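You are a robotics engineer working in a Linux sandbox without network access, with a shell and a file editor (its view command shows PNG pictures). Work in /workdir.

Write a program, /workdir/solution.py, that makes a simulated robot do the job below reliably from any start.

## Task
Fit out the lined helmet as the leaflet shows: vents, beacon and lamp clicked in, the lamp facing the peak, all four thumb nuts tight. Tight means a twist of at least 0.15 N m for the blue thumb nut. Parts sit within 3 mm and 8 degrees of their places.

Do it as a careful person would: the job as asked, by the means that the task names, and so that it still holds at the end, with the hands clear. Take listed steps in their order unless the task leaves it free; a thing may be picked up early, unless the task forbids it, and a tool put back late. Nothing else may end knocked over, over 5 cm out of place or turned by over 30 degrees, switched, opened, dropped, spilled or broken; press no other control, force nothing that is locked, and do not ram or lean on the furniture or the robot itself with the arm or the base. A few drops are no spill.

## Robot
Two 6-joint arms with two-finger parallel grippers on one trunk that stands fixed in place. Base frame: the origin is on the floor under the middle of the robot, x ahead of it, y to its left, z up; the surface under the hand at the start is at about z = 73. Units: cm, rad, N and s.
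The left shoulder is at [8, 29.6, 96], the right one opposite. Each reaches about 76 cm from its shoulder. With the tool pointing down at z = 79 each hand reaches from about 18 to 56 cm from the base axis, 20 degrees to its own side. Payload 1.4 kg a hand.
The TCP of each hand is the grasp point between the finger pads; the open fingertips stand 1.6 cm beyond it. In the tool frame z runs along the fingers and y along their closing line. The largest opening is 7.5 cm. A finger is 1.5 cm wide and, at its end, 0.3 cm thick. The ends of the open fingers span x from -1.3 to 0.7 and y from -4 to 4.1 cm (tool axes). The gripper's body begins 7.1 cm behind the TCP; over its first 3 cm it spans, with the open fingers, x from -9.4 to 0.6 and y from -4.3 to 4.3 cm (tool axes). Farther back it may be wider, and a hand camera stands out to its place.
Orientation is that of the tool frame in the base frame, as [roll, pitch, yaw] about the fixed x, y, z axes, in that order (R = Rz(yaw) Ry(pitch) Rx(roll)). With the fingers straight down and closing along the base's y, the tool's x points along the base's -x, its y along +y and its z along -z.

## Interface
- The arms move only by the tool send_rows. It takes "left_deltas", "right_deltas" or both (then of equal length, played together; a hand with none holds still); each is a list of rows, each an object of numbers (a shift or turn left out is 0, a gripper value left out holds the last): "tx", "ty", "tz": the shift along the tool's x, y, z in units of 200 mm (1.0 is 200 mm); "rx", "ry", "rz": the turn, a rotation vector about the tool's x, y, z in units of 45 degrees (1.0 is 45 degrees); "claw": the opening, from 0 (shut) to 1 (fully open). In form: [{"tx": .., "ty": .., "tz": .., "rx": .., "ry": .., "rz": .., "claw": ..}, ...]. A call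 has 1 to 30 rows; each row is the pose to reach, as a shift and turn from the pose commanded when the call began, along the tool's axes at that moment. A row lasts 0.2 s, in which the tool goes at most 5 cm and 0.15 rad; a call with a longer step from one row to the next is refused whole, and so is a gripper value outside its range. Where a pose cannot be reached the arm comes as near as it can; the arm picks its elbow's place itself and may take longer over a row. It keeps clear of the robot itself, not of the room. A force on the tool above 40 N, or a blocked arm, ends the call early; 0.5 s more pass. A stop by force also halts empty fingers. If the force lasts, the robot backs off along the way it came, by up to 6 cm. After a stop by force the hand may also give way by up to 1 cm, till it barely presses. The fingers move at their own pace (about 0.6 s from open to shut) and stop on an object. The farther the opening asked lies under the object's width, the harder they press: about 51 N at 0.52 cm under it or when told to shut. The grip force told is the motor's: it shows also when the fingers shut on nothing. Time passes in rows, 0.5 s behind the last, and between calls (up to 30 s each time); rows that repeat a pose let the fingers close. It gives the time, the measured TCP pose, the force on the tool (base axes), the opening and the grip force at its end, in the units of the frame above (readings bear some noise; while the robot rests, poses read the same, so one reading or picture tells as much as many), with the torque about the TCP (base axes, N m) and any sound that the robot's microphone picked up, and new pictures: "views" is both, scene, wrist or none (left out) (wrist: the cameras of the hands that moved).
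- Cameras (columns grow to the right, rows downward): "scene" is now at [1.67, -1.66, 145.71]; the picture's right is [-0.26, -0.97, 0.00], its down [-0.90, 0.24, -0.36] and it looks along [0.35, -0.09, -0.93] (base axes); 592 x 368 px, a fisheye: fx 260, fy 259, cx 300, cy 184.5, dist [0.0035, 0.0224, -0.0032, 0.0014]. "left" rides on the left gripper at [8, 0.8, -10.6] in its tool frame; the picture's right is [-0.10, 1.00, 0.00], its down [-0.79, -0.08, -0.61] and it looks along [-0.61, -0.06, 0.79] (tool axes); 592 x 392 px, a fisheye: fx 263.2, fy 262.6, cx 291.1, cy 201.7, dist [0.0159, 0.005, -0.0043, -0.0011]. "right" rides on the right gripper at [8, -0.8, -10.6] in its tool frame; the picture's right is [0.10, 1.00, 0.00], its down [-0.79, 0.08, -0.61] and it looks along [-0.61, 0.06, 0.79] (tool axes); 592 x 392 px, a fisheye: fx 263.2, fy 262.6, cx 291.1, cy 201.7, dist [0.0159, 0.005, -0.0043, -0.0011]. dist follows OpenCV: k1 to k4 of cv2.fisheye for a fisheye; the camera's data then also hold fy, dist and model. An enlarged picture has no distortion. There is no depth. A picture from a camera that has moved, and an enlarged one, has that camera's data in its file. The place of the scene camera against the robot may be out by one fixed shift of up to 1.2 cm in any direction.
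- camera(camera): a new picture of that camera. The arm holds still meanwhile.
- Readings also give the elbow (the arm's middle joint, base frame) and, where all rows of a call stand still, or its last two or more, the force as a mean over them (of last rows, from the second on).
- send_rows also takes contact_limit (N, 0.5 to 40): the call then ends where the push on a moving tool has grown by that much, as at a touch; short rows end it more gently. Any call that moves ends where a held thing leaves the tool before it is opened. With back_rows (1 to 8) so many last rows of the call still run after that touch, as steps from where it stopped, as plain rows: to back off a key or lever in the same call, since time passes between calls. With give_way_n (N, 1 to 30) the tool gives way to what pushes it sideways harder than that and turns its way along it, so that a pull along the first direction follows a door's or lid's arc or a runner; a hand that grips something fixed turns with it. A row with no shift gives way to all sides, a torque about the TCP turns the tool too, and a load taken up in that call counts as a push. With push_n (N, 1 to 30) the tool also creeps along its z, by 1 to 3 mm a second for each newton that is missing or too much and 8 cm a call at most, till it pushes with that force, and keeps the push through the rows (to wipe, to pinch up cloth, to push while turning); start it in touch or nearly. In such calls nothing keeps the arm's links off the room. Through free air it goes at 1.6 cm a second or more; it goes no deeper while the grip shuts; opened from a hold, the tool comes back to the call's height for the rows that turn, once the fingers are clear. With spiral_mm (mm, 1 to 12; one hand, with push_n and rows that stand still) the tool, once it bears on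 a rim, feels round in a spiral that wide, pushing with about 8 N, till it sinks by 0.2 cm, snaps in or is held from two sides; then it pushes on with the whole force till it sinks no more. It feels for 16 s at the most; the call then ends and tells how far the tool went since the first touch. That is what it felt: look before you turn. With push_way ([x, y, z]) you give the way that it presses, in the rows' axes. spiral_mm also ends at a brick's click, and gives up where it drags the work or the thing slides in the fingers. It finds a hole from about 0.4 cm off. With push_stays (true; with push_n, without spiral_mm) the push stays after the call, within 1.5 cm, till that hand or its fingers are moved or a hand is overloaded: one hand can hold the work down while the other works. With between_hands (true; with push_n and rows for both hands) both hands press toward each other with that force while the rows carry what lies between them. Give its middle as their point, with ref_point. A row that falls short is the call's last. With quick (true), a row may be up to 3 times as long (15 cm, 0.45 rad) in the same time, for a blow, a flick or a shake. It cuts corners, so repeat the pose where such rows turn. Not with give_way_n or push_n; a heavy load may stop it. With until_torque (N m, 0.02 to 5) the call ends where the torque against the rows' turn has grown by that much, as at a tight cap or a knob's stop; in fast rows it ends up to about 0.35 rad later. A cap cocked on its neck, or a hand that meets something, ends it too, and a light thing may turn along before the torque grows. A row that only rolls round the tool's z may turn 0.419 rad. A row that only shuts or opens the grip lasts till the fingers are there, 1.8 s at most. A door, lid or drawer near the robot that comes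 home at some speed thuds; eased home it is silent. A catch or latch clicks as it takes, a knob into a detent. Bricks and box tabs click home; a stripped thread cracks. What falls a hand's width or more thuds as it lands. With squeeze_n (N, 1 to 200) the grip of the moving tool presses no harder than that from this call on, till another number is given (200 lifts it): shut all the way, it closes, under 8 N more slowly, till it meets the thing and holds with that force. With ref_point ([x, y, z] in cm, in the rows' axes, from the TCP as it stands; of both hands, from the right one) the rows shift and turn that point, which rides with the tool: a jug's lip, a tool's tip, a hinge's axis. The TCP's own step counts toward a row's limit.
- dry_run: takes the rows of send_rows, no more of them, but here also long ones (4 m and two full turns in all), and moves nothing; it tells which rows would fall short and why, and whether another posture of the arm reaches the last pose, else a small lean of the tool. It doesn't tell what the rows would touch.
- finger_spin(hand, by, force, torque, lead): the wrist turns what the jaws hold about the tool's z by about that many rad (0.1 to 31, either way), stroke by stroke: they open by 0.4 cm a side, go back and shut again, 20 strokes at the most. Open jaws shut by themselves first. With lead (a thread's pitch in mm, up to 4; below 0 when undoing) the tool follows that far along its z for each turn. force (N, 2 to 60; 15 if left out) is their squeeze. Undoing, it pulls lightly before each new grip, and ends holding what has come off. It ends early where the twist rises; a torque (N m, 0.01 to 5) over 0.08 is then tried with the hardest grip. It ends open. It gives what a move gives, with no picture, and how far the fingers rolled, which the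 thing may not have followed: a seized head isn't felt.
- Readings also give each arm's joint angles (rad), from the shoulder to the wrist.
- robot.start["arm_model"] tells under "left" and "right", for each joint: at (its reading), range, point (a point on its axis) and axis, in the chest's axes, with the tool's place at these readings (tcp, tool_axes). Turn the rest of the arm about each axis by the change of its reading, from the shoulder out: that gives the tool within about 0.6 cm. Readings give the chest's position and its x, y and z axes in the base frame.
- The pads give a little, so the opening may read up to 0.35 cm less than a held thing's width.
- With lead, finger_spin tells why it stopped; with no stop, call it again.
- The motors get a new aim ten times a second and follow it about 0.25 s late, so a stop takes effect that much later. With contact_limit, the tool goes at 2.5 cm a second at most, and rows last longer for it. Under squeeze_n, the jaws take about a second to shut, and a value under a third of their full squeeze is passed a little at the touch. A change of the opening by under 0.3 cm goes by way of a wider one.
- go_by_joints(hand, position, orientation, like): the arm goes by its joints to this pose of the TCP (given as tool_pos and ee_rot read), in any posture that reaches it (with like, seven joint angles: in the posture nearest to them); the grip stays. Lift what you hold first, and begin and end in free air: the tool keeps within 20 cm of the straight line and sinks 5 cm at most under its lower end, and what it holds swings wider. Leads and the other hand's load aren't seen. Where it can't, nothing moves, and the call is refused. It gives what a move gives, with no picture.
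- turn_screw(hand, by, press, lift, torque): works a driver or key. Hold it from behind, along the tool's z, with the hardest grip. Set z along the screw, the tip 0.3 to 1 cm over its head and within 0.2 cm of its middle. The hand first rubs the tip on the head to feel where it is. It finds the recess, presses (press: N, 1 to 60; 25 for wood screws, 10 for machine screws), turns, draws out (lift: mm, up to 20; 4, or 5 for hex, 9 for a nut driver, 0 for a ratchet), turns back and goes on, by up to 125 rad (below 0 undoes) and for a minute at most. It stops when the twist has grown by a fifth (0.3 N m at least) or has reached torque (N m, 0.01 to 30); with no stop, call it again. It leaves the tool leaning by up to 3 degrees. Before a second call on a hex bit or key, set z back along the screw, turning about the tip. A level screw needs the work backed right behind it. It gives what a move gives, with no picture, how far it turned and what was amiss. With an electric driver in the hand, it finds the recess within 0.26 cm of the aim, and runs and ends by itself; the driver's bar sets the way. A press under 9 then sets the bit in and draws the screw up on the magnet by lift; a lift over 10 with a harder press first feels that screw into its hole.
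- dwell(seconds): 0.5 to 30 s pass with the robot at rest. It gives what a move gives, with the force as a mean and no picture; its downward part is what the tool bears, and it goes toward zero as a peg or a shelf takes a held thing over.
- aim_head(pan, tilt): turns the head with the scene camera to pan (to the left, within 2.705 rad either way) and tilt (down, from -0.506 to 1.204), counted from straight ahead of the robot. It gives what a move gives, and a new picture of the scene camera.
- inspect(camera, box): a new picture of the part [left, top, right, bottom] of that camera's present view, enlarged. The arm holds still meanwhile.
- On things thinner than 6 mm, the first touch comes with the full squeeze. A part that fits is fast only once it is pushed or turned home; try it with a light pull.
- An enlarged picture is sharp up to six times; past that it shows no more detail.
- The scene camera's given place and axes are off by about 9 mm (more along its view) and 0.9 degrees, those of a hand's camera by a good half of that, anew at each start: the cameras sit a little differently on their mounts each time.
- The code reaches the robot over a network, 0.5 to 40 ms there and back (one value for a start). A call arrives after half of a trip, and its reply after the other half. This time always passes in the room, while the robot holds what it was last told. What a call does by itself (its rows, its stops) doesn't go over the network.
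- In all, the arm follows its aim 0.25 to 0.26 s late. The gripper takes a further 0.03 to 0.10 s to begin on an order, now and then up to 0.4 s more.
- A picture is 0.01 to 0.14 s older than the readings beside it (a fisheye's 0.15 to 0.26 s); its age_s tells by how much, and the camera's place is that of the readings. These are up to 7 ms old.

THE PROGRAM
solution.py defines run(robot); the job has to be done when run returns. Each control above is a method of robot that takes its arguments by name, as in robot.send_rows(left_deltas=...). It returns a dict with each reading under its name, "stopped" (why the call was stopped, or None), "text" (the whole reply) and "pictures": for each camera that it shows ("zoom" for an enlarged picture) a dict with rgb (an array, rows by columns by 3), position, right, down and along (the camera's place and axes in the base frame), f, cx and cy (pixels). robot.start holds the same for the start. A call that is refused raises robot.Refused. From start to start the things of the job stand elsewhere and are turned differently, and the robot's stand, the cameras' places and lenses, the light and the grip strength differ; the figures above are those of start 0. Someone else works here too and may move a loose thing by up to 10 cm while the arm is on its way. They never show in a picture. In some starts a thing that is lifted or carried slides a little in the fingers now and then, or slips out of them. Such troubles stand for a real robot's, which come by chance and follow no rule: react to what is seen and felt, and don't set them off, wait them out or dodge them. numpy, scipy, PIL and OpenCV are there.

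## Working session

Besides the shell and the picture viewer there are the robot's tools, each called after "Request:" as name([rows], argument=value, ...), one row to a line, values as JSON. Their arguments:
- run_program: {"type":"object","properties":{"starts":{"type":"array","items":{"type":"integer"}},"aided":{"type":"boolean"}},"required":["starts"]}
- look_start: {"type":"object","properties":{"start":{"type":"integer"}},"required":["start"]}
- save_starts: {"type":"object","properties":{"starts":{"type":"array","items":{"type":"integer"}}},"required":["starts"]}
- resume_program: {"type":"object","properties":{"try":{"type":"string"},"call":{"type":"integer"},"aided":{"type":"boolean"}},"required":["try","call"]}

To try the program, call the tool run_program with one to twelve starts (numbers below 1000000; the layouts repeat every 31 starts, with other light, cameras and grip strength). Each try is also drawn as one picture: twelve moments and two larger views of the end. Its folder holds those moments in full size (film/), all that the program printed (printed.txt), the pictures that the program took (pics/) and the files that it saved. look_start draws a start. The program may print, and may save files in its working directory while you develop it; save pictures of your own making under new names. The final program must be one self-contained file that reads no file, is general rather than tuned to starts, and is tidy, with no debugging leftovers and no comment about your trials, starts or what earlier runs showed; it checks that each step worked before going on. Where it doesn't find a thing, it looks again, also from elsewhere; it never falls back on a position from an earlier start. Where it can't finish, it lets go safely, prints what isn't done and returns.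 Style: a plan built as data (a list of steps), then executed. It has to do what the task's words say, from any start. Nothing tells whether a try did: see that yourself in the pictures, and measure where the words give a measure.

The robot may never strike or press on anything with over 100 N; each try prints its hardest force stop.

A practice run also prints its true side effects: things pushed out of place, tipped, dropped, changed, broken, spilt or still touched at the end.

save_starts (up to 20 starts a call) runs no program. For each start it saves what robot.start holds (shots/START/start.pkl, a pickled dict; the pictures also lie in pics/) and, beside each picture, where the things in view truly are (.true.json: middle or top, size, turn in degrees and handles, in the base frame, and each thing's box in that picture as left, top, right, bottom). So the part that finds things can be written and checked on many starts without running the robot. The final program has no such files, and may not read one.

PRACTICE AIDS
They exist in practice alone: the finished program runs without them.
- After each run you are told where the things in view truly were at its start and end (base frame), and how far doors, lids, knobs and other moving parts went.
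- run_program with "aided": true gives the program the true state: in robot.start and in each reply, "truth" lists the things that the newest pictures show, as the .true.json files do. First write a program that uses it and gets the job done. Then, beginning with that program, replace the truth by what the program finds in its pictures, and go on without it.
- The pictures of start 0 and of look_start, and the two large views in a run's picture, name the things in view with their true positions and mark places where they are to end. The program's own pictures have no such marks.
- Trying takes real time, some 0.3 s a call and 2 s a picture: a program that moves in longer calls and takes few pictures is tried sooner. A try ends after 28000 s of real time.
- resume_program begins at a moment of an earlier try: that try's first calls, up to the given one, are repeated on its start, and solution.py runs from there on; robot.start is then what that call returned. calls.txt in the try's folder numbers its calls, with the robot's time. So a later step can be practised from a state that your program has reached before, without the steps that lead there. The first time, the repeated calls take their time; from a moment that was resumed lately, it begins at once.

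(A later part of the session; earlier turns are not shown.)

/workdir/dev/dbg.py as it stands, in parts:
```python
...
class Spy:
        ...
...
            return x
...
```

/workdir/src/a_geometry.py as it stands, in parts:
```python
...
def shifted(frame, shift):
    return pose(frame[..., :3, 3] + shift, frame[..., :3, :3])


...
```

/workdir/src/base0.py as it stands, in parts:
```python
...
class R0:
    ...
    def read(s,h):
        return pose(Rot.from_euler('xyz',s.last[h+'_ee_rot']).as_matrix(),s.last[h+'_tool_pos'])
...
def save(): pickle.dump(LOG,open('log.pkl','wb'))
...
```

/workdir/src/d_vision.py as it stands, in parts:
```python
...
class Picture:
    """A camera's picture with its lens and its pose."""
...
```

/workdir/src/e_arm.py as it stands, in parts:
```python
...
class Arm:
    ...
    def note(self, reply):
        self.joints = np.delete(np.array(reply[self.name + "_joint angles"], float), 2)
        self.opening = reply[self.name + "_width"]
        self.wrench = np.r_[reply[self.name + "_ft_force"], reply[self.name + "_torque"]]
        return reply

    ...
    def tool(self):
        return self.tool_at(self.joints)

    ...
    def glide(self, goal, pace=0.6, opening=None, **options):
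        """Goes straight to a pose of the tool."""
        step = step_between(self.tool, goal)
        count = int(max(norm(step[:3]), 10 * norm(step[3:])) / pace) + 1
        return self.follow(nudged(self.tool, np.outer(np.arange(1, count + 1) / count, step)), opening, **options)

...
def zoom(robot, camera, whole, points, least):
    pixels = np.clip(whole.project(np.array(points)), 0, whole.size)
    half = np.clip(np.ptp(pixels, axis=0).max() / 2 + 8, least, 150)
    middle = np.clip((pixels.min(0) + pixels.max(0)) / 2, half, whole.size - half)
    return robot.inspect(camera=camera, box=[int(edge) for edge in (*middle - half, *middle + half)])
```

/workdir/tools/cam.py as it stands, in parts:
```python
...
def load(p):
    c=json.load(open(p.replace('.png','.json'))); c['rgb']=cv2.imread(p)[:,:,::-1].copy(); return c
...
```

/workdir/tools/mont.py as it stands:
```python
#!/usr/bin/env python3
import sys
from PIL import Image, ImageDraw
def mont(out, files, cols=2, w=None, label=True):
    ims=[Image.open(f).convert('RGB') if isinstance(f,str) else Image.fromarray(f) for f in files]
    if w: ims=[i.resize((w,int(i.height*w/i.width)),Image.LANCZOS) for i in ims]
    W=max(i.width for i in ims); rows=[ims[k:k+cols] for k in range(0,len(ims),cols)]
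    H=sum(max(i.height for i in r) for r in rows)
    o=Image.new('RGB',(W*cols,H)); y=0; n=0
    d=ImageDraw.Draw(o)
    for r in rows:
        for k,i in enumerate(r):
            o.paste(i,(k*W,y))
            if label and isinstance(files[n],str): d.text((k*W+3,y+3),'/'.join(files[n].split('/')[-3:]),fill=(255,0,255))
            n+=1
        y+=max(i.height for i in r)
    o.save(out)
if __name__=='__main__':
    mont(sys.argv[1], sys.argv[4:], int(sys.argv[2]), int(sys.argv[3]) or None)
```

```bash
    crown, _ = seek(picture, cv2.GaussianBlur(ridges, (0, 0), 1), points, np.ones(len(points)),
                    guess @ pose(CROWN), spread)
    return fit_helmet([picture], crown @ pose(-CROWN), [], [2] * 3 + [0.1] * 3, blockers, reaches=(0.2, 0.15, 0.1, 0.05))


def camera_pose(data):
    left, _, right = np.linalg.svd(np.array([data["right"], data["down"], data["along"]], float).T)
    return pose(data["position"], left @ right)


def above_surface(eye, ray, height):
    """The point of a ray at a height over the table, the board or a holder."""
    return eye + ray * min(first_hits(SURFACES, eye - height * Z, ray[None])[1][0], 200)


def locate(kind, pictures, point, search, blockers):
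    """Finds how a loose part lies near a point. The pose is the one that the last picture shows."""
    patches = [Patch(picture, kind, point, search, blockers) for picture in pictures]
    scores = np.array([np.mean([patch.match(turn)[0] for patch in patches]) for turn in kind.turns])
    tried, results = [], []
    for number in np.argsort(-scores):
        turn = kind.turns[number]
        if len(tried) == 5 or scores[number] < scores.max() - 0.06:
            break
        if any(kind.difference(turn, other) < 20 * DEG for other in tried):
            continue
        tried.append(turn)
        merit = 0
        for picture, patch in zip(pictures, patches):
            turn, _, ray = patch.climb(turn, [Z])
            height = carry(kind.lying(turn, np.zeros(3)), kind.middle)[2]
            guess = pose(above_surface(picture.eye, ray, height), turn)
            fit = fit_edges(moved(kind.shape, pose(-kind.middle)), guess, [picture], (2, 2, 0.4, 0.12, 0.12, 0.3),
                            blockers=[*blockers, *SURFACES[1:]], reaches=(0.12 * kind.radius + 0.1, 0.25, 0.15, 0.1, 0.05))
            turn = fit.frame[:3, :3]
            merit += fit.support + 2 * patch.match(turn)[0]
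        unsteady = ramp(angle(turn[2], kind.rests[:, 2]).min(), 4 * DEG, 15 * DEG)
        results.append((merit - 0.08 * unsteady, Fit(fit.frame @ pose(-kind.middle), fit.support, fit.edges)))
    return max(results, key=lambda result: result[0])[1]


def spots(picture, kind, background):
    """Points over the bench where a picture shows enough of a part's colour, the largest first."""
    shade = tone(cv2.GaussianBlur(picture.rgb, (0, 0), 1.2), kind.colour)
    level = 0.5
    if kind.colour == "white":
        pixels = picture.project(np.array(list(product(np.linspace(*BOARD_X, 8), np.linspace(*BOARD_Y, 20), [BOARD_TOP]))))
        columns, rows = pixels[picture.shows(pixels)].astype(int).T
        level = np.percentile(shade[rows, columns] if len(rows) > 20 else shade, 60) + 0.6
    mask = cv2.morphologyEx((shade > level).astype(np.uint8), cv2.MORPH_CLOSE, np.ones((5, 5), np.uint8))
    thickness, found = cv2.distanceTransform(np.pad(mask, 1), cv2.DIST_L2, 5)[1:-1, 1:-1].copy(), []
    for _ in range(150):
        _, thickest, _, pixel = cv2.minMaxLoc(thickness)
        if thickest < 2:
            break
        ray = picture.rays(np.array(pixel))
        point = above_surface(picture.eye, ray, 1.2)
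        scale = picture.scale(point)
        cv2.circle(thickness, pixel, int(max(1.5 * thickest, min(kind.radius, 3) * scale)), 0, -1)
        on_table = TABLE_X[0] - 1 < point[0] < TABLE_X[1] and TABLE_Y[0] < point[1] < TABLE_Y[1]
        hidden = first_hits(background, picture.eye, ray[None])[1][0] < norm(point - picture.eye) - 2
        if on_table and not hidden and min(0.16 * kind.radius, 1) < thickest / scale < 1.3 * kind.radius:
            found.append(point)
    return found


class Bench:
    """What is known of the workplace: where the robot stands, what lies about and what is fitted."""

    def __init__(self, robot):
        self.robot = robot
        self.arms = [Arm(robot, "left"), Arm(robot, "right")]
        self.helmet, self.leaflet = np.eye(4), None
        self.loose, self.fitted = [], []
        self.overview = None

    def assembly(self):
        return moved(HELMET + [solid for thing in self.fitted for solid in thing.shape], self.helmet)

    def tall_things(self):
        return [solid for solid in self.assembly() if not solid.is_mark] + [self.leaflet]

    def obstacles(self, arm, but=None):
        others = [other.body() for other in self.arms if other is not arm]
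        loose = [solid for thing in self.loose if thing is not but for solid in thing.shape]
        return SURFACES + PEGS + WALLS + moved(TRUNK, arm.stand) + self.tall_things() + others + loose

    def look(self, points, least=35):
        """An enlarged picture from the scene camera."""
        return Picture(zoom(self.robot, "scene", self.overview, points, least)["pictures"]["zoom"], self.overview.frame)

    def find_helmet(self):
        """Finds the board, the helmet on it and the leaflet, and so sets up the bench frame."""
        corners = np.array([(x, y, BOARD_TOP) for x, y in zip(np.repeat(BOARD_X, 2), (*BOARD_Y, *BOARD_Y[::-1]))])
        for pan, tilt in ((0, 1.05), (0.15, 0.95), (-0.15, 1.15), (0.4, 0.9), (-0.4, 0.9)):
            data = self.robot.aim_head(pan=pan, tilt=tilt)["pictures"]["scene"]
            self.robot.dwell(seconds=0.5)
            data = self.robot.camera(camera="scene")["pictures"]["scene"]
            view = self.overview = Picture(data, camera_pose(data))
            board, _ = seek_sheet(view, tone(view.rgb, "green"), corners, pose((47, 0, 73)), (8, 8, 0.5, 0, 0, 0.1))
            fit = seek_helmet(self.look(carry(board, CROWN + 11 * circle(8))), board, (0.6, 0.6, 0.6, 0.01, 0.01, 0.02))
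            if fit.support > 0.6:
                break
        else:
            raise Trouble("the helmet is not to be seen")
        view.frame = inv(fit.frame) @ view.frame
        level = pose(carry(fit.frame, CROWN), rot(rotvec(fit.frame[:3, :3]) * Z)) @ pose(-CROWN)
        for arm in self.arms:
            arm.stand = inv(level)
        white = tone(view.rgb, "white")
        white = ramp(white, *np.percentile(white, (50, 97)))
        self.leaflet = LEAFLET.moved(seek_sheet(view, white, LEAFLET_FACE, pose((32, -26, 0)), (5, 6, 0, 0, 0, 0.2))[0])

    def survey(self, pictures, wanted, blockers=()):
        """Brings the list of loose parts up to date. Wanted tells how many of each kind there are."""
        blockers = [*self.tall_things(), *blockers]
        for thing, picture in product(list(self.loose), pictures):
            if thing in self.loose and in_sight(picture, thing, blockers):
                if Patch(picture, thing.kind, thing.middle, 0.4, blockers).match(thing.frame[:3, :3])[0] < 0.75:
                    self.loose.remove(thing)
        for kind, count in wanted.items():
            if sum(thing.kind is kind for thing in self.loose) >= count:
                continue
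            found = []
            for picture in pictures:
                for point in spots(picture, kind, blockers):
                    known = self.loose + [thing for support, thing in found if support > 0.6]
                    if not any(thing.kind.colour == kind.colour and touches(thing, point) for thing in known):
                        fit = locate(kind, [picture], point, 0.7 * kind.radius, blockers)
                        found.append((fit.support * ramp(fit.edges, 0, 25), Thing(kind, fit.frame)))
            for support, thing in sorted(found, key=lambda entry: -entry[0]):
                alike = [other for other in self.loose if other.kind is kind]
                if (support > (0.5 if kind.colour == "white" else 0.25) and len(alike) < count
                        and all(norm(other.middle - thing.middle) > kind.radius for other in alike)):
                    self.loose.append(thing)

    def survey_from_above(self, wanted):
        tiles = [list(product((-22, 30), (y - 24, y + 24), [0])) for y in (-38, -2, 34)]
        self.survey([self.look(tile) for tile in tiles], wanted)


def touches(thing, point):
    return clearances([Solid(None, carry(thing.frame, thing.kind.points))], point[None], 0)[0] < 0.6


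def in_sight(picture, thing, blockers):
    rim = thing.middle + 0.6 * thing.kind.radius * circle(6)
    depths = first_hits(blockers, picture.eye, unit(rim - picture.eye))[1]
    return picture.shows(picture.project(rim), 5).all() and (depths > norm(rim - picture.eye, axis=1)).all()


# ---------------------------------------------------------------------------- calibration

def fingertips(arm):
    """Where the hand's camera sees the fingertips: pairs of a point of the tool and a ray in the camera's axes."""
    pictures, openings = [], []
    for opening in (WIDE_OPEN, 1.6, 4.4):
        arm.grip(opening)
        arm.note(arm.robot.dwell(seconds=0.5))
        pictures.append(arm.look(carry(arm.tool, [(0.6, y, 1.6) for y in (-5.5, 5.5)])))
        openings.append(arm.opening)
    shades = np.array([cv2.GaussianBlur(picture.rgb.mean(2), (0, 0), 1) for picture in pictures])
    behind, pairs = shades.max(0), []
    for picture, shade, opening in zip(pictures, shades, openings):
        black = np.median(shade[shade < 0.75 * behind])
        mask = (shade < (behind + black) / 2) & (shade < 0.85 * behind)
        count, labels, stats, middles = cv2.connectedComponentsWithStats(mask.astype(np.uint8))
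        largest = np.argsort(-stats[1:, cv2.CC_STAT_AREA])[:2] + 1
        for side, label in zip((-1, 1), sorted(largest, key=lambda label: middles[label, 0])):
            rows, columns = np.nonzero(labels == label)
            pixel = np.array([columns[rows < rows.min() + 2].mean(), rows.min() - 0.5])
            pairs.append(((0.6, side * (opening / 2 + 0.18), 1.6), picture.rays(pixel) @ picture.frame[:3, :3]))
    return np.array(pairs)


def viewpoints(arm, target, obstacles, distances, room, count=3000):
    """Joint angles, chosen at random, at which the hand's camera looks at a point past the fingertips."""
    random = np.random.default_rng(1)
    turns = (about(Z, random.uniform(0, 360, count)) @ about(Y, random.uniform(125, 215, count))
             @ about(X, random.uniform(-45, 45, count)))
    sight = arm.mount[:3, :3] @ unit(np.array([0, -0.33, 1]))
    ahead = arm.mount[:3, 3] + np.outer(random.uniform(*distances, count), sight)
    tools = pose(target - np.einsum("nij,nj->ni", turns, ahead), turns)
    q, slack = arm.solve(tools)
    steep = -(turns @ sight)[:, 2]
    q, steep = q[slack > 0.15], steep[slack > 0.15]
    free = arm.room(q, WIDE_OPEN, obstacles, room + 1) > room
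    return q[free], steep[free]


def calibrate(bench, arm):
    """Learns the errors of an arm's readings and of its camera's mount from views of the fingers and the helmet."""
    stand, tips, views = arm.stand, fingertips(arm), []
    prior = np.repeat([0.6, 0.012, 0.035, 1, 0.015, 0.003], [3, 3, 6, 3, 4, 2])

    def misfit(errors):
        arm.mount, arm.offsets, arm.sag = nudged(MOUNTS[arm.name], errors[:6]), errors[6:12], errors[15:19]
        arm.stand = nudged(np.eye(4), np.r_[errors[12:15], errors[19:], 0]) @ stand
        gaps = [errors / prior / 2, (unit(carry(inv(arm.mount), tips[:, 0])) - tips[:, 1]).ravel() / 0.001]
        for q, crown in views:
            gaps.append(step_between(pose(CROWN), arm.tool_at(q) @ arm.mount @ crown) / np.repeat([0.07, 0.004], 3))
        return np.concatenate(gaps)

    def adjust(errors):
        errors = least_squares(misfit, errors, x_scale=prior, loss="soft_l1").x
        misfit(errors)
        return errors

    errors = adjust(np.zeros(len(prior)))
    choices, steep = viewpoints(arm, CROWN + 2 * Y, bench.obstacles(arm), (21, 30), 5, count=8000)
    choices = choices[steep > min(0.55, np.median(steep))]
    chosen = [choices[norm(choices - choices.mean(0), axis=1).argmin()]]
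    while len(chosen) < 14:
        apart = norm((choices[:, None] - chosen) / (choices.std(0) + 0.05), axis=2).min(1)
        chosen.append(choices[apart.argmax()])
    for q in [chosen[0], *sorted(chosen[1:8], key=lambda q: q[5]), *chosen[8:]]:
        arm.travel(q, bench.obstacles(arm), WIDE_OPEN)
        arm.note(arm.robot.dwell(seconds=0.5))
        picture = arm.look(CROWN + 2 * Y + 9.5 * circle(12))
        doubt = 1 if len(views) < 2 else 0.5
        fit = seek_helmet(picture, np.eye(4), np.repeat([1.3, 0.035], 3) * doubt, fingers(arm.tool, arm.opening))
        if fit.support > 0.55 and fit.edges > 120:
            views.append((arm.joints, inv(picture.frame) @ fit.frame @ pose(CROWN)))
            errors = adjust(errors)
        if len(views) == 8:
            break
    arm.travel(PARKED, bench.obstacles(arm))
    if len(views) < 4:
        raise Trouble(f"the {arm.name} hand's camera does not make out the helmet")


E
python3 - <<'E'
s=open('src/d_vision.py').read()
s=s.replace("def __init__(self, picture, kind, point, search):","def __init__(self, picture, kind, point, search, blockers):")
s=s.replace('''        rgb = picture.sample(picture.project(point + grid / self.scale @ self.axes[:, :2].T),
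                             blur=max(0.5, 0.4 * picture.scale(point) / self.scale))
''','''        places = point + grid / self.scale @ self.axes[:, :2].T
        rgb = picture.sample(picture.project(places), blur=max(0.5, 0.4 * picture.scale(point) / self.scale))
        depth = first_hits(blockers, self.eye, unit(places - self.eye).reshape(-1, 3))[1].reshape(grid.shape[:2])
        self.seen = (picture.shows(picture.project(places)) & (depth > self.range - 1.5)).astype(np.float32)
''')
s=s.replace('''        self.image = np.dstack([main, 0.5 * dark]).astype(np.float32)
''','''        self.image = np.dstack([main, 0.5 * dark]).astype(np.float32) * self.seen[..., None]
        self.energy = np.dstack([(self.image ** 2).sum(2), self.seen])
''')
s=s.replace('''        energy = cv2.matchTemplate((self.image ** 2).sum(2), halo.astype(np.float32), cv2.TM_CCORR)
        _, score, _, where = cv2.minMaxLoc(2 * scores / (energy + (drawing ** 2).sum()))
''','''        own = (drawing ** 2).sum(2)
        energy = cv2.matchTemplate(self.energy, np.dstack([halo, 0.95 * own]), cv2.TM_CCORR)
        _, score, _, where = cv2.minMaxLoc(2 * scores / (energy + 0.05 * own.sum()))
''')
open('src/d_vision.py','w').write(s)
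E
mkdir -p dev; cat > tools/build.py <<'E'
#!/usr/bin/env python3
"""build.py [dev files...]: concatenates src/[a-z]_*.py (+ dev wrappers) into solution.py"""
import sys,glob
s=''.join(open(f).read() for f in sorted(glob.glob('/workdir/src/[a-z]_*.py'))).rstrip('\n')+'\n'
for f in sys.argv[1:]: s+='\n\n'+open(f'/workdir/dev/{f}.py').read()
compile(s,'solution.py','exec'); open('/workdir/solution.py','w').write(s); print(len(s.splitlines()),'lines')
E
cat > dev/dbg.py <<'E'
import time, pickle, traceback
cv2.setNumThreads(1)
np.set_printoptions(suppress=True,precision=2,linewidth=200,legacy='1.25')
_LOG=open('log.txt','w'); _N=[0,0,0.]; _T0=time.process_time()
def log(*a): print(f'[{_N[1]} t{_N[2]:.0f} c{time.process_time()-_T0:.0f}]',*a,file=_LOG,flush=True)
class Spy:
    def __init__(s,r): s._r=r; s.start=r.start; s.Refused=r.Refused; s.last=r.start; s.truth=r.start.get('truth')
    def __getattr__(s,n):
        def f(**kw):
            x=getattr(s._r,n)(**kw); _N[1]+=1; _N[2]=x.get('t',_N[2]); s.last=x
            if x.get('truth'): s.truth=x['truth']
            if x.get('stopped'): log('STOP',x['stopped'])
            extra=[l for l in x['text'].split('\n') if any(w in l.lower() for w in ('sound','click','thud','leant','crack','heard','reach','slid','slip'))]
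            if extra: log('TEXT',extra)
            return x
        return f
def overlay(p,shape,T,name,blockers=(),size=400):
    P,n,a,b=outline(moved(shape,T),p,blockers)
    if len(P)<3: im=cv2.resize(p.rgb,(size,size))
    else:
        u=p.project(P); c=(u.min(0)+u.max(0))/2; k=size/(np.ptp(u,axis=0).max()*1.3+30)
        im=cv2.warpAffine(p.rgb,np.c_[np.eye(2)*k,size/2-k*c],(size,size),flags=cv2.INTER_CUBIC)
        for x in (u-c)*k+size/2: cv2.circle(im,tuple(int(v) for v in (x*8).round()),7,(0,255,0),-1,cv2.LINE_AA,3)
    cv2.putText(im,f'{_N[0]} {name}',(4,14),0,.5,(255,0,255),1); cv2.imwrite(f'o{_N[0]:03d}.jpg',im[:,:,::-1]); _N[0]+=1; return f'o{_N[0]-1}'
def wrap(name):
    def deco(g):
        if '.' in name: c,m=name.split('.'); c=globals()[c]; f=getattr(c,m); setattr(c,m,lambda *a,**k:g(f,*a,**k))
        else: f=globals()[name]; globals()[name]=lambda *a,**k:g(f,*a,**k)
    return deco
def desc(kind,T): return f"{kind.name} {carry(T,kind.middle)} tilt {angle(T[:3,2],Z)/DEG:.0f} yaw {np.arctan2(T[1,0],T[0,0])/DEG:.0f}"
def dd(s): return np.r_[s[:3],s[3:]/DEG]
@wrap('locate')
def _(f,kind,pictures,point,search,blockers):
    r=f(kind,pictures,point,search,blockers); log('locate',desc(kind,r.frame),f'sup {r.support:.2f} n{r.edges}',overlay(pictures[-1],kind.shape,r.frame,f'{kind.name} {r.support:.2f}',blockers)); return r
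@wrap('seek_helmet')
def _(f,picture,guess,spread,blockers=()):
    r=f(picture,guess,spread,blockers); log('seek_helmet',dd(step_between(guess@pose(CROWN),r.frame@pose(CROWN))),f'sup {r.support:.2f} n{r.edges}',overlay(picture,HELMET,r.frame,f'helmet {r.support:.2f}',blockers)); return r
@wrap('least_squares')
def _(f,*a,**k):
    r=f(*a,**k); least_squares.last=r; return r
@wrap('calibrate')
def _(f,bench,arm):
    f(bench,arm); r=least_squares.last; v=r.fun[39:].reshape(-1,6)
    log('calib',arm.name,'mount',dd(r.x[:6]),'off',r.x[6:12]/DEG,'shift',r.x[12:15],'sag',r.x[15:]/DEG,'tips',np.abs(r.fun[21:39]).max().round(1),'rms mm',(v[:,:3].std()*.7).round(2),'deg',(v[:,3:].std()*.23).round(2))
E
cat > dev/t1.py <<'E'
def run(robot):
    robot=Spy(robot); b=Bench(robot)
    for a in b.arms: a.anchor(); a.glide(shifted(a.tool,[0,0,max(0,100-a.tool[2,3])]),pace=3); a.travel(PARKED,[])
    b.find_helmet(); log('stand',inv(b.arms[0].stand)[:3,3],'leaflet',carry(inv(b.arms[0].stand),b.leaflet.points).mean(0))
    v=b.overview; im=cv2.resize(v.rgb,None,fx=3,fy=3,interpolation=cv2.INTER_CUBIC)
    for s in [b.leaflet]+SURFACES+HELMET[:1]+PEGS:
        for u in v.project(s.points): cv2.circle(im,(int(u[0]*3+1.5),int(u[1]*3+1.5)),2 if len(s.points)<20 else 0,(255,0,255),-1)
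    cv2.imwrite('over.jpg',im[:,:,::-1])
    b.survey_from_above({VENT:4,BEACON:1,NUT:4,LAMP:1,PEAK:1,RAIL:1})
    for t in b.loose: log('loose',desc(t.kind,inv(b.arms[0].stand)@t.frame))
    for a in b.arms: calibrate(b,a)
    pickle.dump(([(a.stand,a.mount,a.offsets,a.sag) for a in b.arms],b.overview.frame,b.leaflet.points,[(t.kind.name,t.frame) for t in b.loose]),open('state.pkl','wb'))
    a=b.arms[1]; Q,st=viewpoints(a,CROWN+2*Y,b.obstacles(a),(19,24),3); a.travel(Q[np.argsort(st)[len(st)*3//4]],b.obstacles(a)); T0=a.tool; rs=np.random.default_rng(0); out=[]
    for k in range(24):
        goal=shifted(T0 if k%4==0 else a.tool,rs.normal(size=3)*(.6 if k%4==0 else .12)); q0=a.joints; a.glide(goal); q1=a.joints
        p=a.look(CROWN+2*Y+9.5*circle(12)); f=fit_helmet([p],np.eye(4),[],[.3]*3+[.01]*3,fingers(a.tool,a.opening)); q2=a.joints
        if k%3==0: a.note(robot.dwell(seconds=3))
        out.append((q0,a.solve(goal)[0],a.aim,q1,q2,a.joints,a.solve(inv(f.frame)@a.tool_at(q2))[0],step_between(pose(CROWN),f.frame@pose(CROWN))))
    np.save('fr.npy',np.array(out))
E
python3 tools/build.py dbg t1
```

```text
1082 lines
```

Request:
run_program(starts=[15,3])

```text
start 15: the program crashed; ended at 22 s after 16 calls; force stops 0; side effects: none; picture: runs/008_start15/film.png
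truly, at the start (base frame, cm): lamp rail middle [31.8, -42.0, 74.3], turned -88.0 degrees; helmet peak middle [43.4, -35.0, 75.7], turned -158.0 degrees; vent plug middle [23.2, 25.8, 75.1], turned 164.0 degrees; vent plug middle [27.2, 39.8, 73.9], turned -109.0 degrees; vent plug middle [23.1, 34.8, 75.1], turned -88.0 degrees; red beacon middle [36.1, 37.6, 74.7], turned 75.0 degrees; blue thumb nut middle [24.2, -10.0, 74.9], turned -100.0 degrees; blue thumb nut middle [42.3, -21.9, 74.9], turned -114.0 degrees; blue thumb nut middle [37.0, -24.1, 74.9], turned -177.0 degrees; blue thumb nut middle [23.4, -16.2, 74.9], turned 91.0 degrees; helmet lamp middle [30.6, 20.0, 76.1], turned 88.0 degrees; lined helmet middle [37.5, 0.0, 81.9], turned -90.0 degrees; helmet kit board middle [35.0, -2.0, 74.4], turned -90.0 degrees
truly, at the end (base frame, cm): lamp rail middle [31.8, -42.0, 74.3], turned -88.0 degrees; helmet peak middle [43.4, -35.0, 75.7], turned -158.0 degrees; vent plug middle [23.2, 25.8, 75.1], turned 164.0 degrees; vent plug middle [27.2, 39.8, 73.9], turned -109.0 degrees; vent plug middle [23.1, 34.8, 75.1], turned -88.0 degrees; vent plug middle [51.5, -4.1, 73.9], turned -172.0 degrees; red beacon middle [36.1, 37.6, 74.7], turned 75.0 degrees; blue thumb nut middle [24.2, -10.0, 74.9], turned -100.0 degrees; blue thumb nut middle [42.3, -21.9, 74.9], turned -114.0 degrees; blue thumb nut middle [37.0, -24.1, 74.9], turned -177.0 degrees; blue thumb nut middle [23.4, -16.2, 74.9], turned 91.0 degrees; helmet lamp middle [30.6, 20.0, 76.1], turned 88.0 degrees; lined helmet middle [37.5, 0.0, 81.9], turned -90.0 degrees
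Traceback (most recent call last):
  File "solution.py", line 1074, in run
    for a in b.arms: calibrate(b,a)
                     ~~~~~~~~~^^^^^
  File "solution.py", line 1045, in <lambda>
    else: f=globals()[name]; globals()[name]=lambda *a,**k:g(f,*a,**k)
                                                           ~^^^^^^^^^^
  File "solution.py", line 1060, in _
    f(bench,arm); r=least_squares.last; v=r.fun[39:].reshape(-1,6)
    ~^^^^^^^^^^^
  File "solution.py", line 979, in calibrate
    stand, tips, views = arm.stand, fingertips(arm), []
                                    ~~~~~~~~~~^^^^^
  File "solution.py", line 946, in fingertips
    pictures.append(arm.look(carry(arm.tool, [(0.6, y, 1.6) for y in (-5.5, 5.5)])))
                    ~~~~~~~~^^^^^^^^^^^^^^^^^^^^^^^^^^^^^^^^^^^^^^^^^^^^^^^^^^^^^^^
  File "solution.py", line 741, in look
    reply = self.note(zoom(self.robot, self.name, Picture(self.lens, self.tool @ self.mount), points, least))
  File "solution.py", line 576, in note
    self.joints = np.delete(np.array(reply[self.name + "_joint angles"], float), 2)
                                     ~~~~~^^^^^^^^^^^^^^^^^^^^^^^^^^^^^
KeyError: 'left_joint angles'

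start 3: the program crashed; ended at 5 s after 4 calls; force stops 0; side effects: none; picture: runs/008_start3/film.png
truly, at the start (base frame, cm): lamp rail middle [33.4, -15.1, 74.6], turned 94.0 degrees; helmet peak middle [52.5, -28.2, 75.7], turned -90.0 degrees; vent plug middle [34.1, 26.7, 75.1], turned -142.0 degrees; vent plug middle [26.6, 3.7, 73.9], turned 11.0 degrees; vent plug middle [37.2, 20.7, 75.3], turned -51.0 degrees; red beacon middle [35.7, 37.5, 74.7], turned 142.0 degrees; blue thumb nut middle [28.1, -2.4, 73.7], turned 131.0 degrees; blue thumb nut middle [26.6, -33.2, 73.7], turned -111.0 degrees; blue thumb nut middle [43.6, -41.2, 74.1], turned -18.0 degrees; helmet lamp middle [30.0, 21.5, 76.1], turned -171.0 degrees; lined helmet middle [47.5, 0.0, 81.9], turned -90.0 degrees; helmet kit board middle [45.0, -2.0, 74.4], turned -90.0 degrees
truly, at the end (base frame, cm): lamp rail middle [33.4, -15.1, 74.6], turned 94.0 degrees; helmet peak middle [52.5, -28.2, 75.7], turned -90.0 degrees; vent plug middle [62.2, 31.0, 73.9], turned -70.0 degrees; vent plug middle [34.1, 26.7, 75.1], turned -142.0 degrees; vent plug middle [26.6, 3.7, 73.9], turned 11.0 degrees; vent plug middle [37.2, 20.7, 75.3], turned -51.0 degrees; red beacon middle [35.7, 37.5, 74.7], turned 142.0 degrees; blue thumb nut middle [28.1, -2.4, 73.7], turned 131.0 degrees; blue thumb nut middle [26.6, -33.2, 73.7], turned -111.0 degrees; blue thumb nut middle [43.6, -41.2, 74.1], turned -18.0 degrees; helmet lamp middle [30.0, 21.5, 76.1], turned -171.0 degrees; lined helmet middle [47.5, 0.0, 81.9], turned -90.0 degrees; helmet kit board middle [45.0, -2.0, 74.4], turned -90.0 degrees
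Traceback (most recent call last):
  File "solution.py", line 1066, in run
    for a in b.arms: a.anchor(); a.glide(shifted(a.tool,[0,0,max(0,100-a.tool[2,3])]),pace=3); a.travel(PARKED,[])
                                 ~~~~~~~^^^^^^^^^^^^^^^^^^^^^^^^^^^^^^^^^^^^^^^^^^^^^^^^^^^^^
  File "solution.py", line 734, in glide
    return self.follow(nudged(self.tool, np.outer(np.arange(1, count + 1) / count, step)), opening, **options)
           ~~~~~~~~~~~^^^^^^^^^^^^^^^^^^^^^^^^^^^^^^^^^^^^^^^^^^^^^^^^^^^^^^^^^^^^^^^^^^^^^^^^^^^^^^^^^^^^^^^^
  File "solution.py", line 721, in follow
    raise Trouble(f"out of the {self.name} arm's reach")
<run_path>.Trouble: out of the right arm's reach
```

```bash
cd /workdir && python3 - <<'E'
s=open('src/e_arm.py').read()
s=s.replace('''        reply = self.note(zoom(self.robot, self.name, Picture(self.lens, self.tool @ self.mount), points, least))
        return Picture(reply["pictures"]["zoom"], self.tool @ self.mount)
''','''        return zoom(self.robot, self.name, Picture(self.lens, self.tool @ self.mount), points, least)
''')
s=s.replace('''    return robot.inspect(camera=camera, box=[int(edge) for edge in (*middle - half, *middle + half)])
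''','''    reply = robot.inspect(camera=camera, box=[int(edge) for edge in (*middle - half, *middle + half)])
    return Picture(reply["pictures"]["zoom"], whole.frame)
''')
open('src/e_arm.py','w').write(s)
s=open('src/f_bench.py').read()
s=s.replace('''Picture(zoom(self.robot, "scene", self.overview, points, least)["pictures"]["zoom"], self.overview.frame)''','''zoom(self.robot, "scene", self.overview, points, least)''')
open('src/f_bench.py','w').write(s)
s=open('dev/t1.py').read()
s=s.replace(" a.glide(shifted(a.tool,[0,0,max(0,100-a.tool[2,3])]),pace=3);","")
open('dev/t1.py','w').write(s)
import pickle
print([(round(d['left_tool_pos'][0]),round(d['left_tool_pos'][1]),round(d['left_tool_pos'][2]),round(d['right_tool_pos'][0]),round(d['right_tool_pos'][1]),round(d['right_tool_pos'][2])) for d in (pickle.load(open(f'shots/{k}/start.pkl','rb')) for k in range(16))])
E
python3 tools/build.py dbg t1
```

```text
[(31, 24, 102, 40, -30, 88), (31, 30, 102, 27, -19, 102), (30, 30, 102, 28, -18, 102), (29, 16, 102, 27, -6, 102), (25, 11, 102, 26, -8, 102), (25, 11, 102, 30, -15, 102), (26, 9, 102, 25, -12, 102), (28, 44, 102, 28, -17, 102), (31, 30, 102, 31, -32, 102), (25, 11, 102, 30, -14, 102), (26, 9, 102, 30, -14, 102), (26, 46, 102, 26, -46, 102), (31, 30, 102, 29, -38, 102), (31, 35, 102, 40, -30, 88), (26, 9, 102, 28, -18, 102), (25, 11, 102, 26, -9, 102)]
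1082 lines
```

Request:
run_program(starts=[15])

```text
start 15: the program ran to its end; ended at 187 s after 137 calls; force stops 0; side effects: none; picture: runs/009_start15/film.png
truly, at the start (base frame, cm): lamp rail middle [31.8, -42.0, 74.3], turned -88.0 degrees; helmet peak middle [43.4, -35.0, 75.7], turned -158.0 degrees; vent plug middle [23.2, 25.8, 75.1], turned 164.0 degrees; vent plug middle [27.2, 39.8, 73.9], turned -109.0 degrees; vent plug middle [23.1, 34.8, 75.1], turned -88.0 degrees; red beacon middle [36.1, 37.6, 74.7], turned 75.0 degrees; blue thumb nut middle [24.2, -10.0, 74.9], turned -100.0 degrees; blue thumb nut middle [42.3, -21.9, 74.9], turned -114.0 degrees; blue thumb nut middle [37.0, -24.1, 74.9], turned -177.0 degrees; blue thumb nut middle [23.4, -16.2, 74.9], turned 91.0 degrees; helmet lamp middle [30.6, 20.0, 76.1], turned 88.0 degrees; lined helmet middle [37.5, 0.0, 81.9], turned -90.0 degrees; helmet kit board middle [35.0, -2.0, 74.4], turned -90.0 degrees
truly, at the end (base frame, cm): lamp rail middle [31.8, -42.0, 74.3], turned -88.0 degrees; helmet peak middle [43.4, -35.0, 75.7], turned -158.0 degrees; vent plug middle [23.2, 25.8, 75.1], turned 164.0 degrees; vent plug middle [27.2, 39.8, 73.9], turned -109.0 degrees; vent plug middle [23.1, 34.8, 75.1], turned -88.0 degrees; red beacon middle [36.1, 37.6, 74.7], turned 75.0 degrees; blue thumb nut middle [24.2, -10.0, 74.9], turned -100.0 degrees; blue thumb nut middle [42.3, -21.9, 74.9], turned -114.0 degrees; blue thumb nut middle [37.0, -24.1, 74.9], turned -177.0 degrees; blue thumb nut middle [23.4, -16.2, 74.9], turned 91.0 degrees; helmet lamp middle [30.6, 20.0, 76.1], turned 88.0 degrees; lined helmet middle [37.5, 0.0, 81.9],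 turned -90.0 degrees; helmet kit board middle [35.0, -2.0, 74.4], turned -90.0 degrees
```

```bash
cd /workdir && cut -c1-220 runs/009_start15/log.txt; python3 - <<'E'
import numpy as np
np.set_printoptions(suppress=True,precision=0,linewidth=200,floatmode='fixed')
o=np.load('runs/009_start15/fr.npy'); f=lambda v:' '.join(f'{x*1e3:3.0f}' for x in v)
for k,(q0,g,aim,q1,q2,q3,qt,h) in enumerate(o[:16]): print('want',f(g-q0),'|got',f(q1-q0),'|lag',f(aim-q1),'|creep',f(q3-q1) if k%3==0 else '','|cam .1mm',f(h[:3]/10))
print((o[:,3]-o[:,1]).std(0)*1e4, o[:,7].std(0)*1e3)
E
python3 tools/mont.py tmp/a.png 7 270 runs/009_start15/o0{00,01,02,03,04,05,06,07,08,09,10,11,12,13,14,15,16,17,18,19,20}.jpg; python3 -c "
import sys; sys.path.insert(0,'tools')
from PIL import Image
a=Image.open('tmp/a.png'); b=Image.open('runs/009_start15/over.jpg').crop((200,150,1600,950)); o=Image.new('RGB',(a.width,a.height+b.height)); o.paste(a,(0,0)); o.paste(b,(0,a.height)); o.save('tmp/a.png')"
```

```text
[8 t9 c1] seek_helmet [-0.25 -0.06  0.69 -0.08 -0.31  0.27] sup 0.98 n276 o0
[8 t9 c1] stand [38.31 -0.39 72.04] leaflet [ 71.88 -30.75  80.88]
[11 t9 c2] locate vent [-14.3   25.83   2.16] tilt 2 yaw 10 sup 0.97 n16 o1
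[11 t9 c2] locate vent [-14.39  34.71   2.4 ] tilt 154 yaw -126 sup 0.89 n23 o2
[11 t9 c3] locate vent [-10.41  39.67   1.13] tilt 87 yaw 54 sup 0.79 n25 o3
[11 t9 c4] locate beacon [-1.38 37.61  1.61] tilt 3 yaw -149 sup 0.91 n35 o4
[11 t9 c4] locate thumb nut [-14.14 -16.25   1.81] tilt 7 yaw -15 sup 0.86 n31 o5
[11 t9 c5] locate thumb nut [-13.42  -9.97   1.99] tilt 8 yaw -27 sup 0.77 n31 o6
[11 t9 c5] locate thumb nut [ -0.42 -24.18   1.72] tilt 2 yaw -0 sup 0.95 n29 o7
[11 t9 c6] locate thumb nut [  4.84 -21.95   1.82] tilt 1 yaw 3 sup 0.97 n29 o8
[11 t9 c7] locate lamp [-6.99 19.89  3.31] tilt 1 yaw 88 sup 0.94 n41 o9
[11 t9 c7] locate peak [  5.77 -34.93   2.85] tilt 1 yaw -158 sup 0.93 n113 o10
[11 t9 c7] locate peak [ 32.86 -12.52   1.49] tilt 1 yaw 92 sup 0.82 n14 o11
[11 t9 c8] locate peak [  1.1  -35.28   2.63] tilt 3 yaw -51 sup 0.18 n115 o12
[11 t9 c8] locate peak [ -4.46 -42.34   1.47] tilt 4 yaw -11 sup 0.16 n103 o13
[11 t9 c8] locate peak [ 28.55 -30.06   1.48] tilt 4 yaw -123 sup 0.80 n16 o14
[11 t9 c9] locate peak [ 24.29 -47.7    1.44] tilt 2 yaw -120 sup 0.70 n23 o15
[11 t9 c9] locate peak [ 32.32 -14.97   1.46] tilt 0 yaw -120 sup 0.97 n13 o16
[11 t9 c9] locate peak [ 32.39 -14.13   1.48] tilt 2 yaw 93 sup 0.76 n17 o17
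[11 t9 c10] locate peak [ 28.46 -30.62   1.48] tilt 3 yaw -122 sup 0.73 n17 o18
[11 t9 c10] locate rail [ 27.41 -10.66   1.54] tilt 9 yaw -96 sup 0.49 n15 o19
[11 t9 c10] locate rail [ -5.81 -41.82   1.53] tilt 9 yaw -88 sup 0.96 n55 o20
[11 t9 c10] locate rail [ 23.43 -29.95   0.46] tilt 8 yaw 76 sup 0.70 n28 o21
[11 t9 c11] locate rail [ 22.2  -38.62   0.48] tilt 3 yaw 82 sup 0.53 n25 o22
[11 t9 c11] locate rail [ 28.99 -12.3    1.66] tilt 16 yaw 27 sup 0.42 n16 o23
[11 t9 c11] locate rail [ 26.77 -13.     1.58] tilt 24 yaw 38 sup 0.32 n35 o24
[11 t9 c11] locate rail [ 32.88 -11.03   0.45] tilt 0 yaw 171 sup 0.00 n0 o25
[11 t9 c11] loose vent [23.26 34.04 74.44] tilt 154 yaw -125
[11 t9 c11] loose vent [27.14 39.08 73.17] tilt 87 yaw 55
[11 t9 c11] loose vent [23.52 25.16 74.21] tilt 2 yaw 11
[11 t9 c11] loose beacon [36.21 37.19 73.66] tilt 3 yaw -148
[11 t9 c11] loose thumb nut [ 43.57 -22.24  73.87] tilt 1 yaw 4
[11 t9 c11] loose thumb nut [ 38.35 -24.57  73.77] tilt 2 yaw 1
[11 t9 c11] loose thumb nut [ 24.48 -16.9   73.85] tilt 7 yaw -14
[11 t9 c11] loose thumb nut [ 25.09 -10.61  74.03] tilt 8 yaw -26
[11 t9 c11] loose lamp [30.94 19.36 75.35] tilt 1 yaw 89
[11 t9 c11] loose peak [ 44.74 -35.2   74.9 ] tilt 1 yaw -157
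[11 t9 c11] loose rail [ 33.3  -42.31  73.57] tilt 9 yaw -87
[23 t32 c12] seek_helmet [-0.66  0.84  0.51  1.66  0.3  -2.81] sup 0.94 n279 o26
[26 t38 c13] seek_helmet [-0.05  0.26  0.12  0.74 -0.09 -0.14] sup 0.98 n306 o27
[29 t43 c13] seek_helmet [ 0.15  0.24 -0.02  0.05 -0.01  0.46] sup 0.89 n289 o28
[32 t46 c13] seek_helmet [ 0.03  0.08  0.02  0.35 -0.03  0.33] sup 0.98 n292 o29
[36 t55 c14] seek_helmet [-0.04 -0.04  0.02  0.02  0.08  0.23] sup 0.94 n282 o30
[39 t60 c14] seek_helmet [ 0.07 -0.06  0.08 -0.16 -0.2  -0.18] sup 0.92 n269 o31
[42 t65 c14] seek_helmet [-0.    0.02 -0.05  0.06  0.05  0.07] sup 0.98 n291 o32
[45 t69 c15] seek_helmet [-0.15 -0.16 -0.01  0.03  0.08 -0.32] sup 0.96 n285 o33
[46 t73 c15] calib left mount [-0.38  0.3   0.57 -0.12 -0.03 -0.16] off [-1.58 -0.57  0.06 -1.55 -1.05  1.39] shift [-0.37 -0.72 -0.98] sag [ 0.32  0.14  0.53  0.1   0.26 -0.18] tips 0.9 rms mm 0.43 deg 0.11
[58 t85 c15] seek_helmet [-1.05 -0.04  0.62  0.34  1.87 -1.18] sup 0.87 n283 o34
[61 t91 c16] seek_helmet [-0.05  0.23 -0.24 -0.28  1.14  0.52] sup 0.92 n296 o35
[64 t95 c16] seek_helmet [-0.05  0.18  0.09  0.79 -0.2  -0.09] sup 0.88 n287 o36
[67 t102 c16] seek_helmet [ 0.11 -0.06  0.03  0.15 -0.12 -0.26] sup 0.93 n297 o37
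[70 t106 c17] seek_helmet [-0.15 -0.04 -0.09 -0.16  0.09 -0.21] sup 0.93 n288 o38
[73 t109 c17] seek_helmet [-0.13  0.14 -0.04 -0.16  0.04  0.26] sup 0.94 n292 o39
[76 t114 c18] seek_helmet [ 0.05 -0.09  0.06 -0.24  0.01  0.11] sup 0.91 n270 o40
[79 t118 c18] seek_helmet [ 0.12 -0.11  0.03 -0.17  0.03 -0.19] sup 0.92 n281 o41
[80 t123 c18] calib right mount [ 0.07  0.11  0.33 -0.14  0.85  0.19] off [ 1.35 -0.04 -0.5  -1.7   1.48 -0.26] shift [ 0.49 -0.88 -0.86] sag [ 0.31  0.09  0.45  0.13 -0.17 -0.35] tips 50.7 rms mm 0.49 deg 0.09
want  -4  -2 -13  15  -2  -3 |got  -3  -2 -12  16  -2  -4 |lag  -4  -6  -6   3  -4  -2 |creep   0   0   0   0   0   0 |cam .1mm   4 -10  -2
want  -2  -1  -0   2  -1  -2 |got  -2  -3   0   3   0  -1 |lag  -3  -4  -0   3  -5  -4 |creep  |cam .1mm   5  -7   1
want  -1   8  -4  -4  -0  -0 |got   0   9  -2  -5   0   1 |lag  -1   5  -7  -3  -0  -1 |creep  |cam .1mm   8  -5  -2
want   1  -6   6   1   1   1 |got   4  -7  11   0   0   2 |lag   0  -5  -0   1   1   2 |creep   0   0   0   0   0   0 |cam .1mm -10   3  -7
want  30 -35  68 -39  17  27 |got  29 -28  64 -37  13  24 |lag   4 -13   9  -6   8   6 |creep  |cam .1mm  -3   7  -2
want   0  -4   5  -1   0   0 |got  -1  -6   7  -2   0   0 |lag   1  -4   3  -3   0   0 |creep  |cam .1mm  -0   4   3
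want   2   5  -4  -1   1   2 |got   1   6  -1  -3   0   2 |lag   4   5  -8  -2   5   3 |creep   0   0   0   0   0   0 |cam .1mm  -3   3  -2
want  -6   2  -4   1  -3  -5 |got  -7   7  -4   3  -6  -3 |lag  -2   1  -5   2  -1  -5 |creep  |cam .1mm   5  -8 -10
want -31  44 -64   6 -10 -30 |got -33  47 -66  11 -10 -30 |lag  -1   3  -3  -1  -4  -3 |creep  |cam .1mm   7  -7   1
want   1  -5   4   1   0   1 |got   2  -5   7  -2   0   0 |lag   2  -6   2   7   0   4 |creep   0   0   0   0   0   0 |cam .1mm   1  -0  -1
want   2  -4   5  -0   1   2 |got   2  -4   5   0   0   0 |lag   3  -6   5  -0   5   5 |creep  |cam .1mm  -5   7  -0
want  -1   2  -4   2  -0  -1 |got  -2   0   0   0   0   0 |lag   1   8  -9   6  -0  -1 |creep  |cam .1mm   1   0  -1
want  17 -30 -13  36   8  15 |got  17 -24 -21  42   7  12 |lag   3 -12   3  -2   5   6 |creep   0   0  -2   0   0   0 |cam .1mm  -6   5   1
want  -8   0  -7   7  -4  -7 |got  -5   1  -5   4   0  -3 |lag  -6  -1  -7   7  -8  -7 |creep  |cam .1mm   5 -13  -5
want  -1   7  -8   1  -1  -1 |got  -5   9  -5  -2   0  -4 |lag   1   4  -8   7  -1  -0 |creep  |cam .1mm  10 -12  -2
want   5   2 -12  10   3   5 |got   5   7 -16  12   5   2 |lag   3   1  -1   2   2   6 |creep   0   0  -2   0   0   0 |cam .1mm  -6   3  -4
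[17. 27. 37. 31. 19. 21.] [57. 63. 33.  1.  1.  2.]
```

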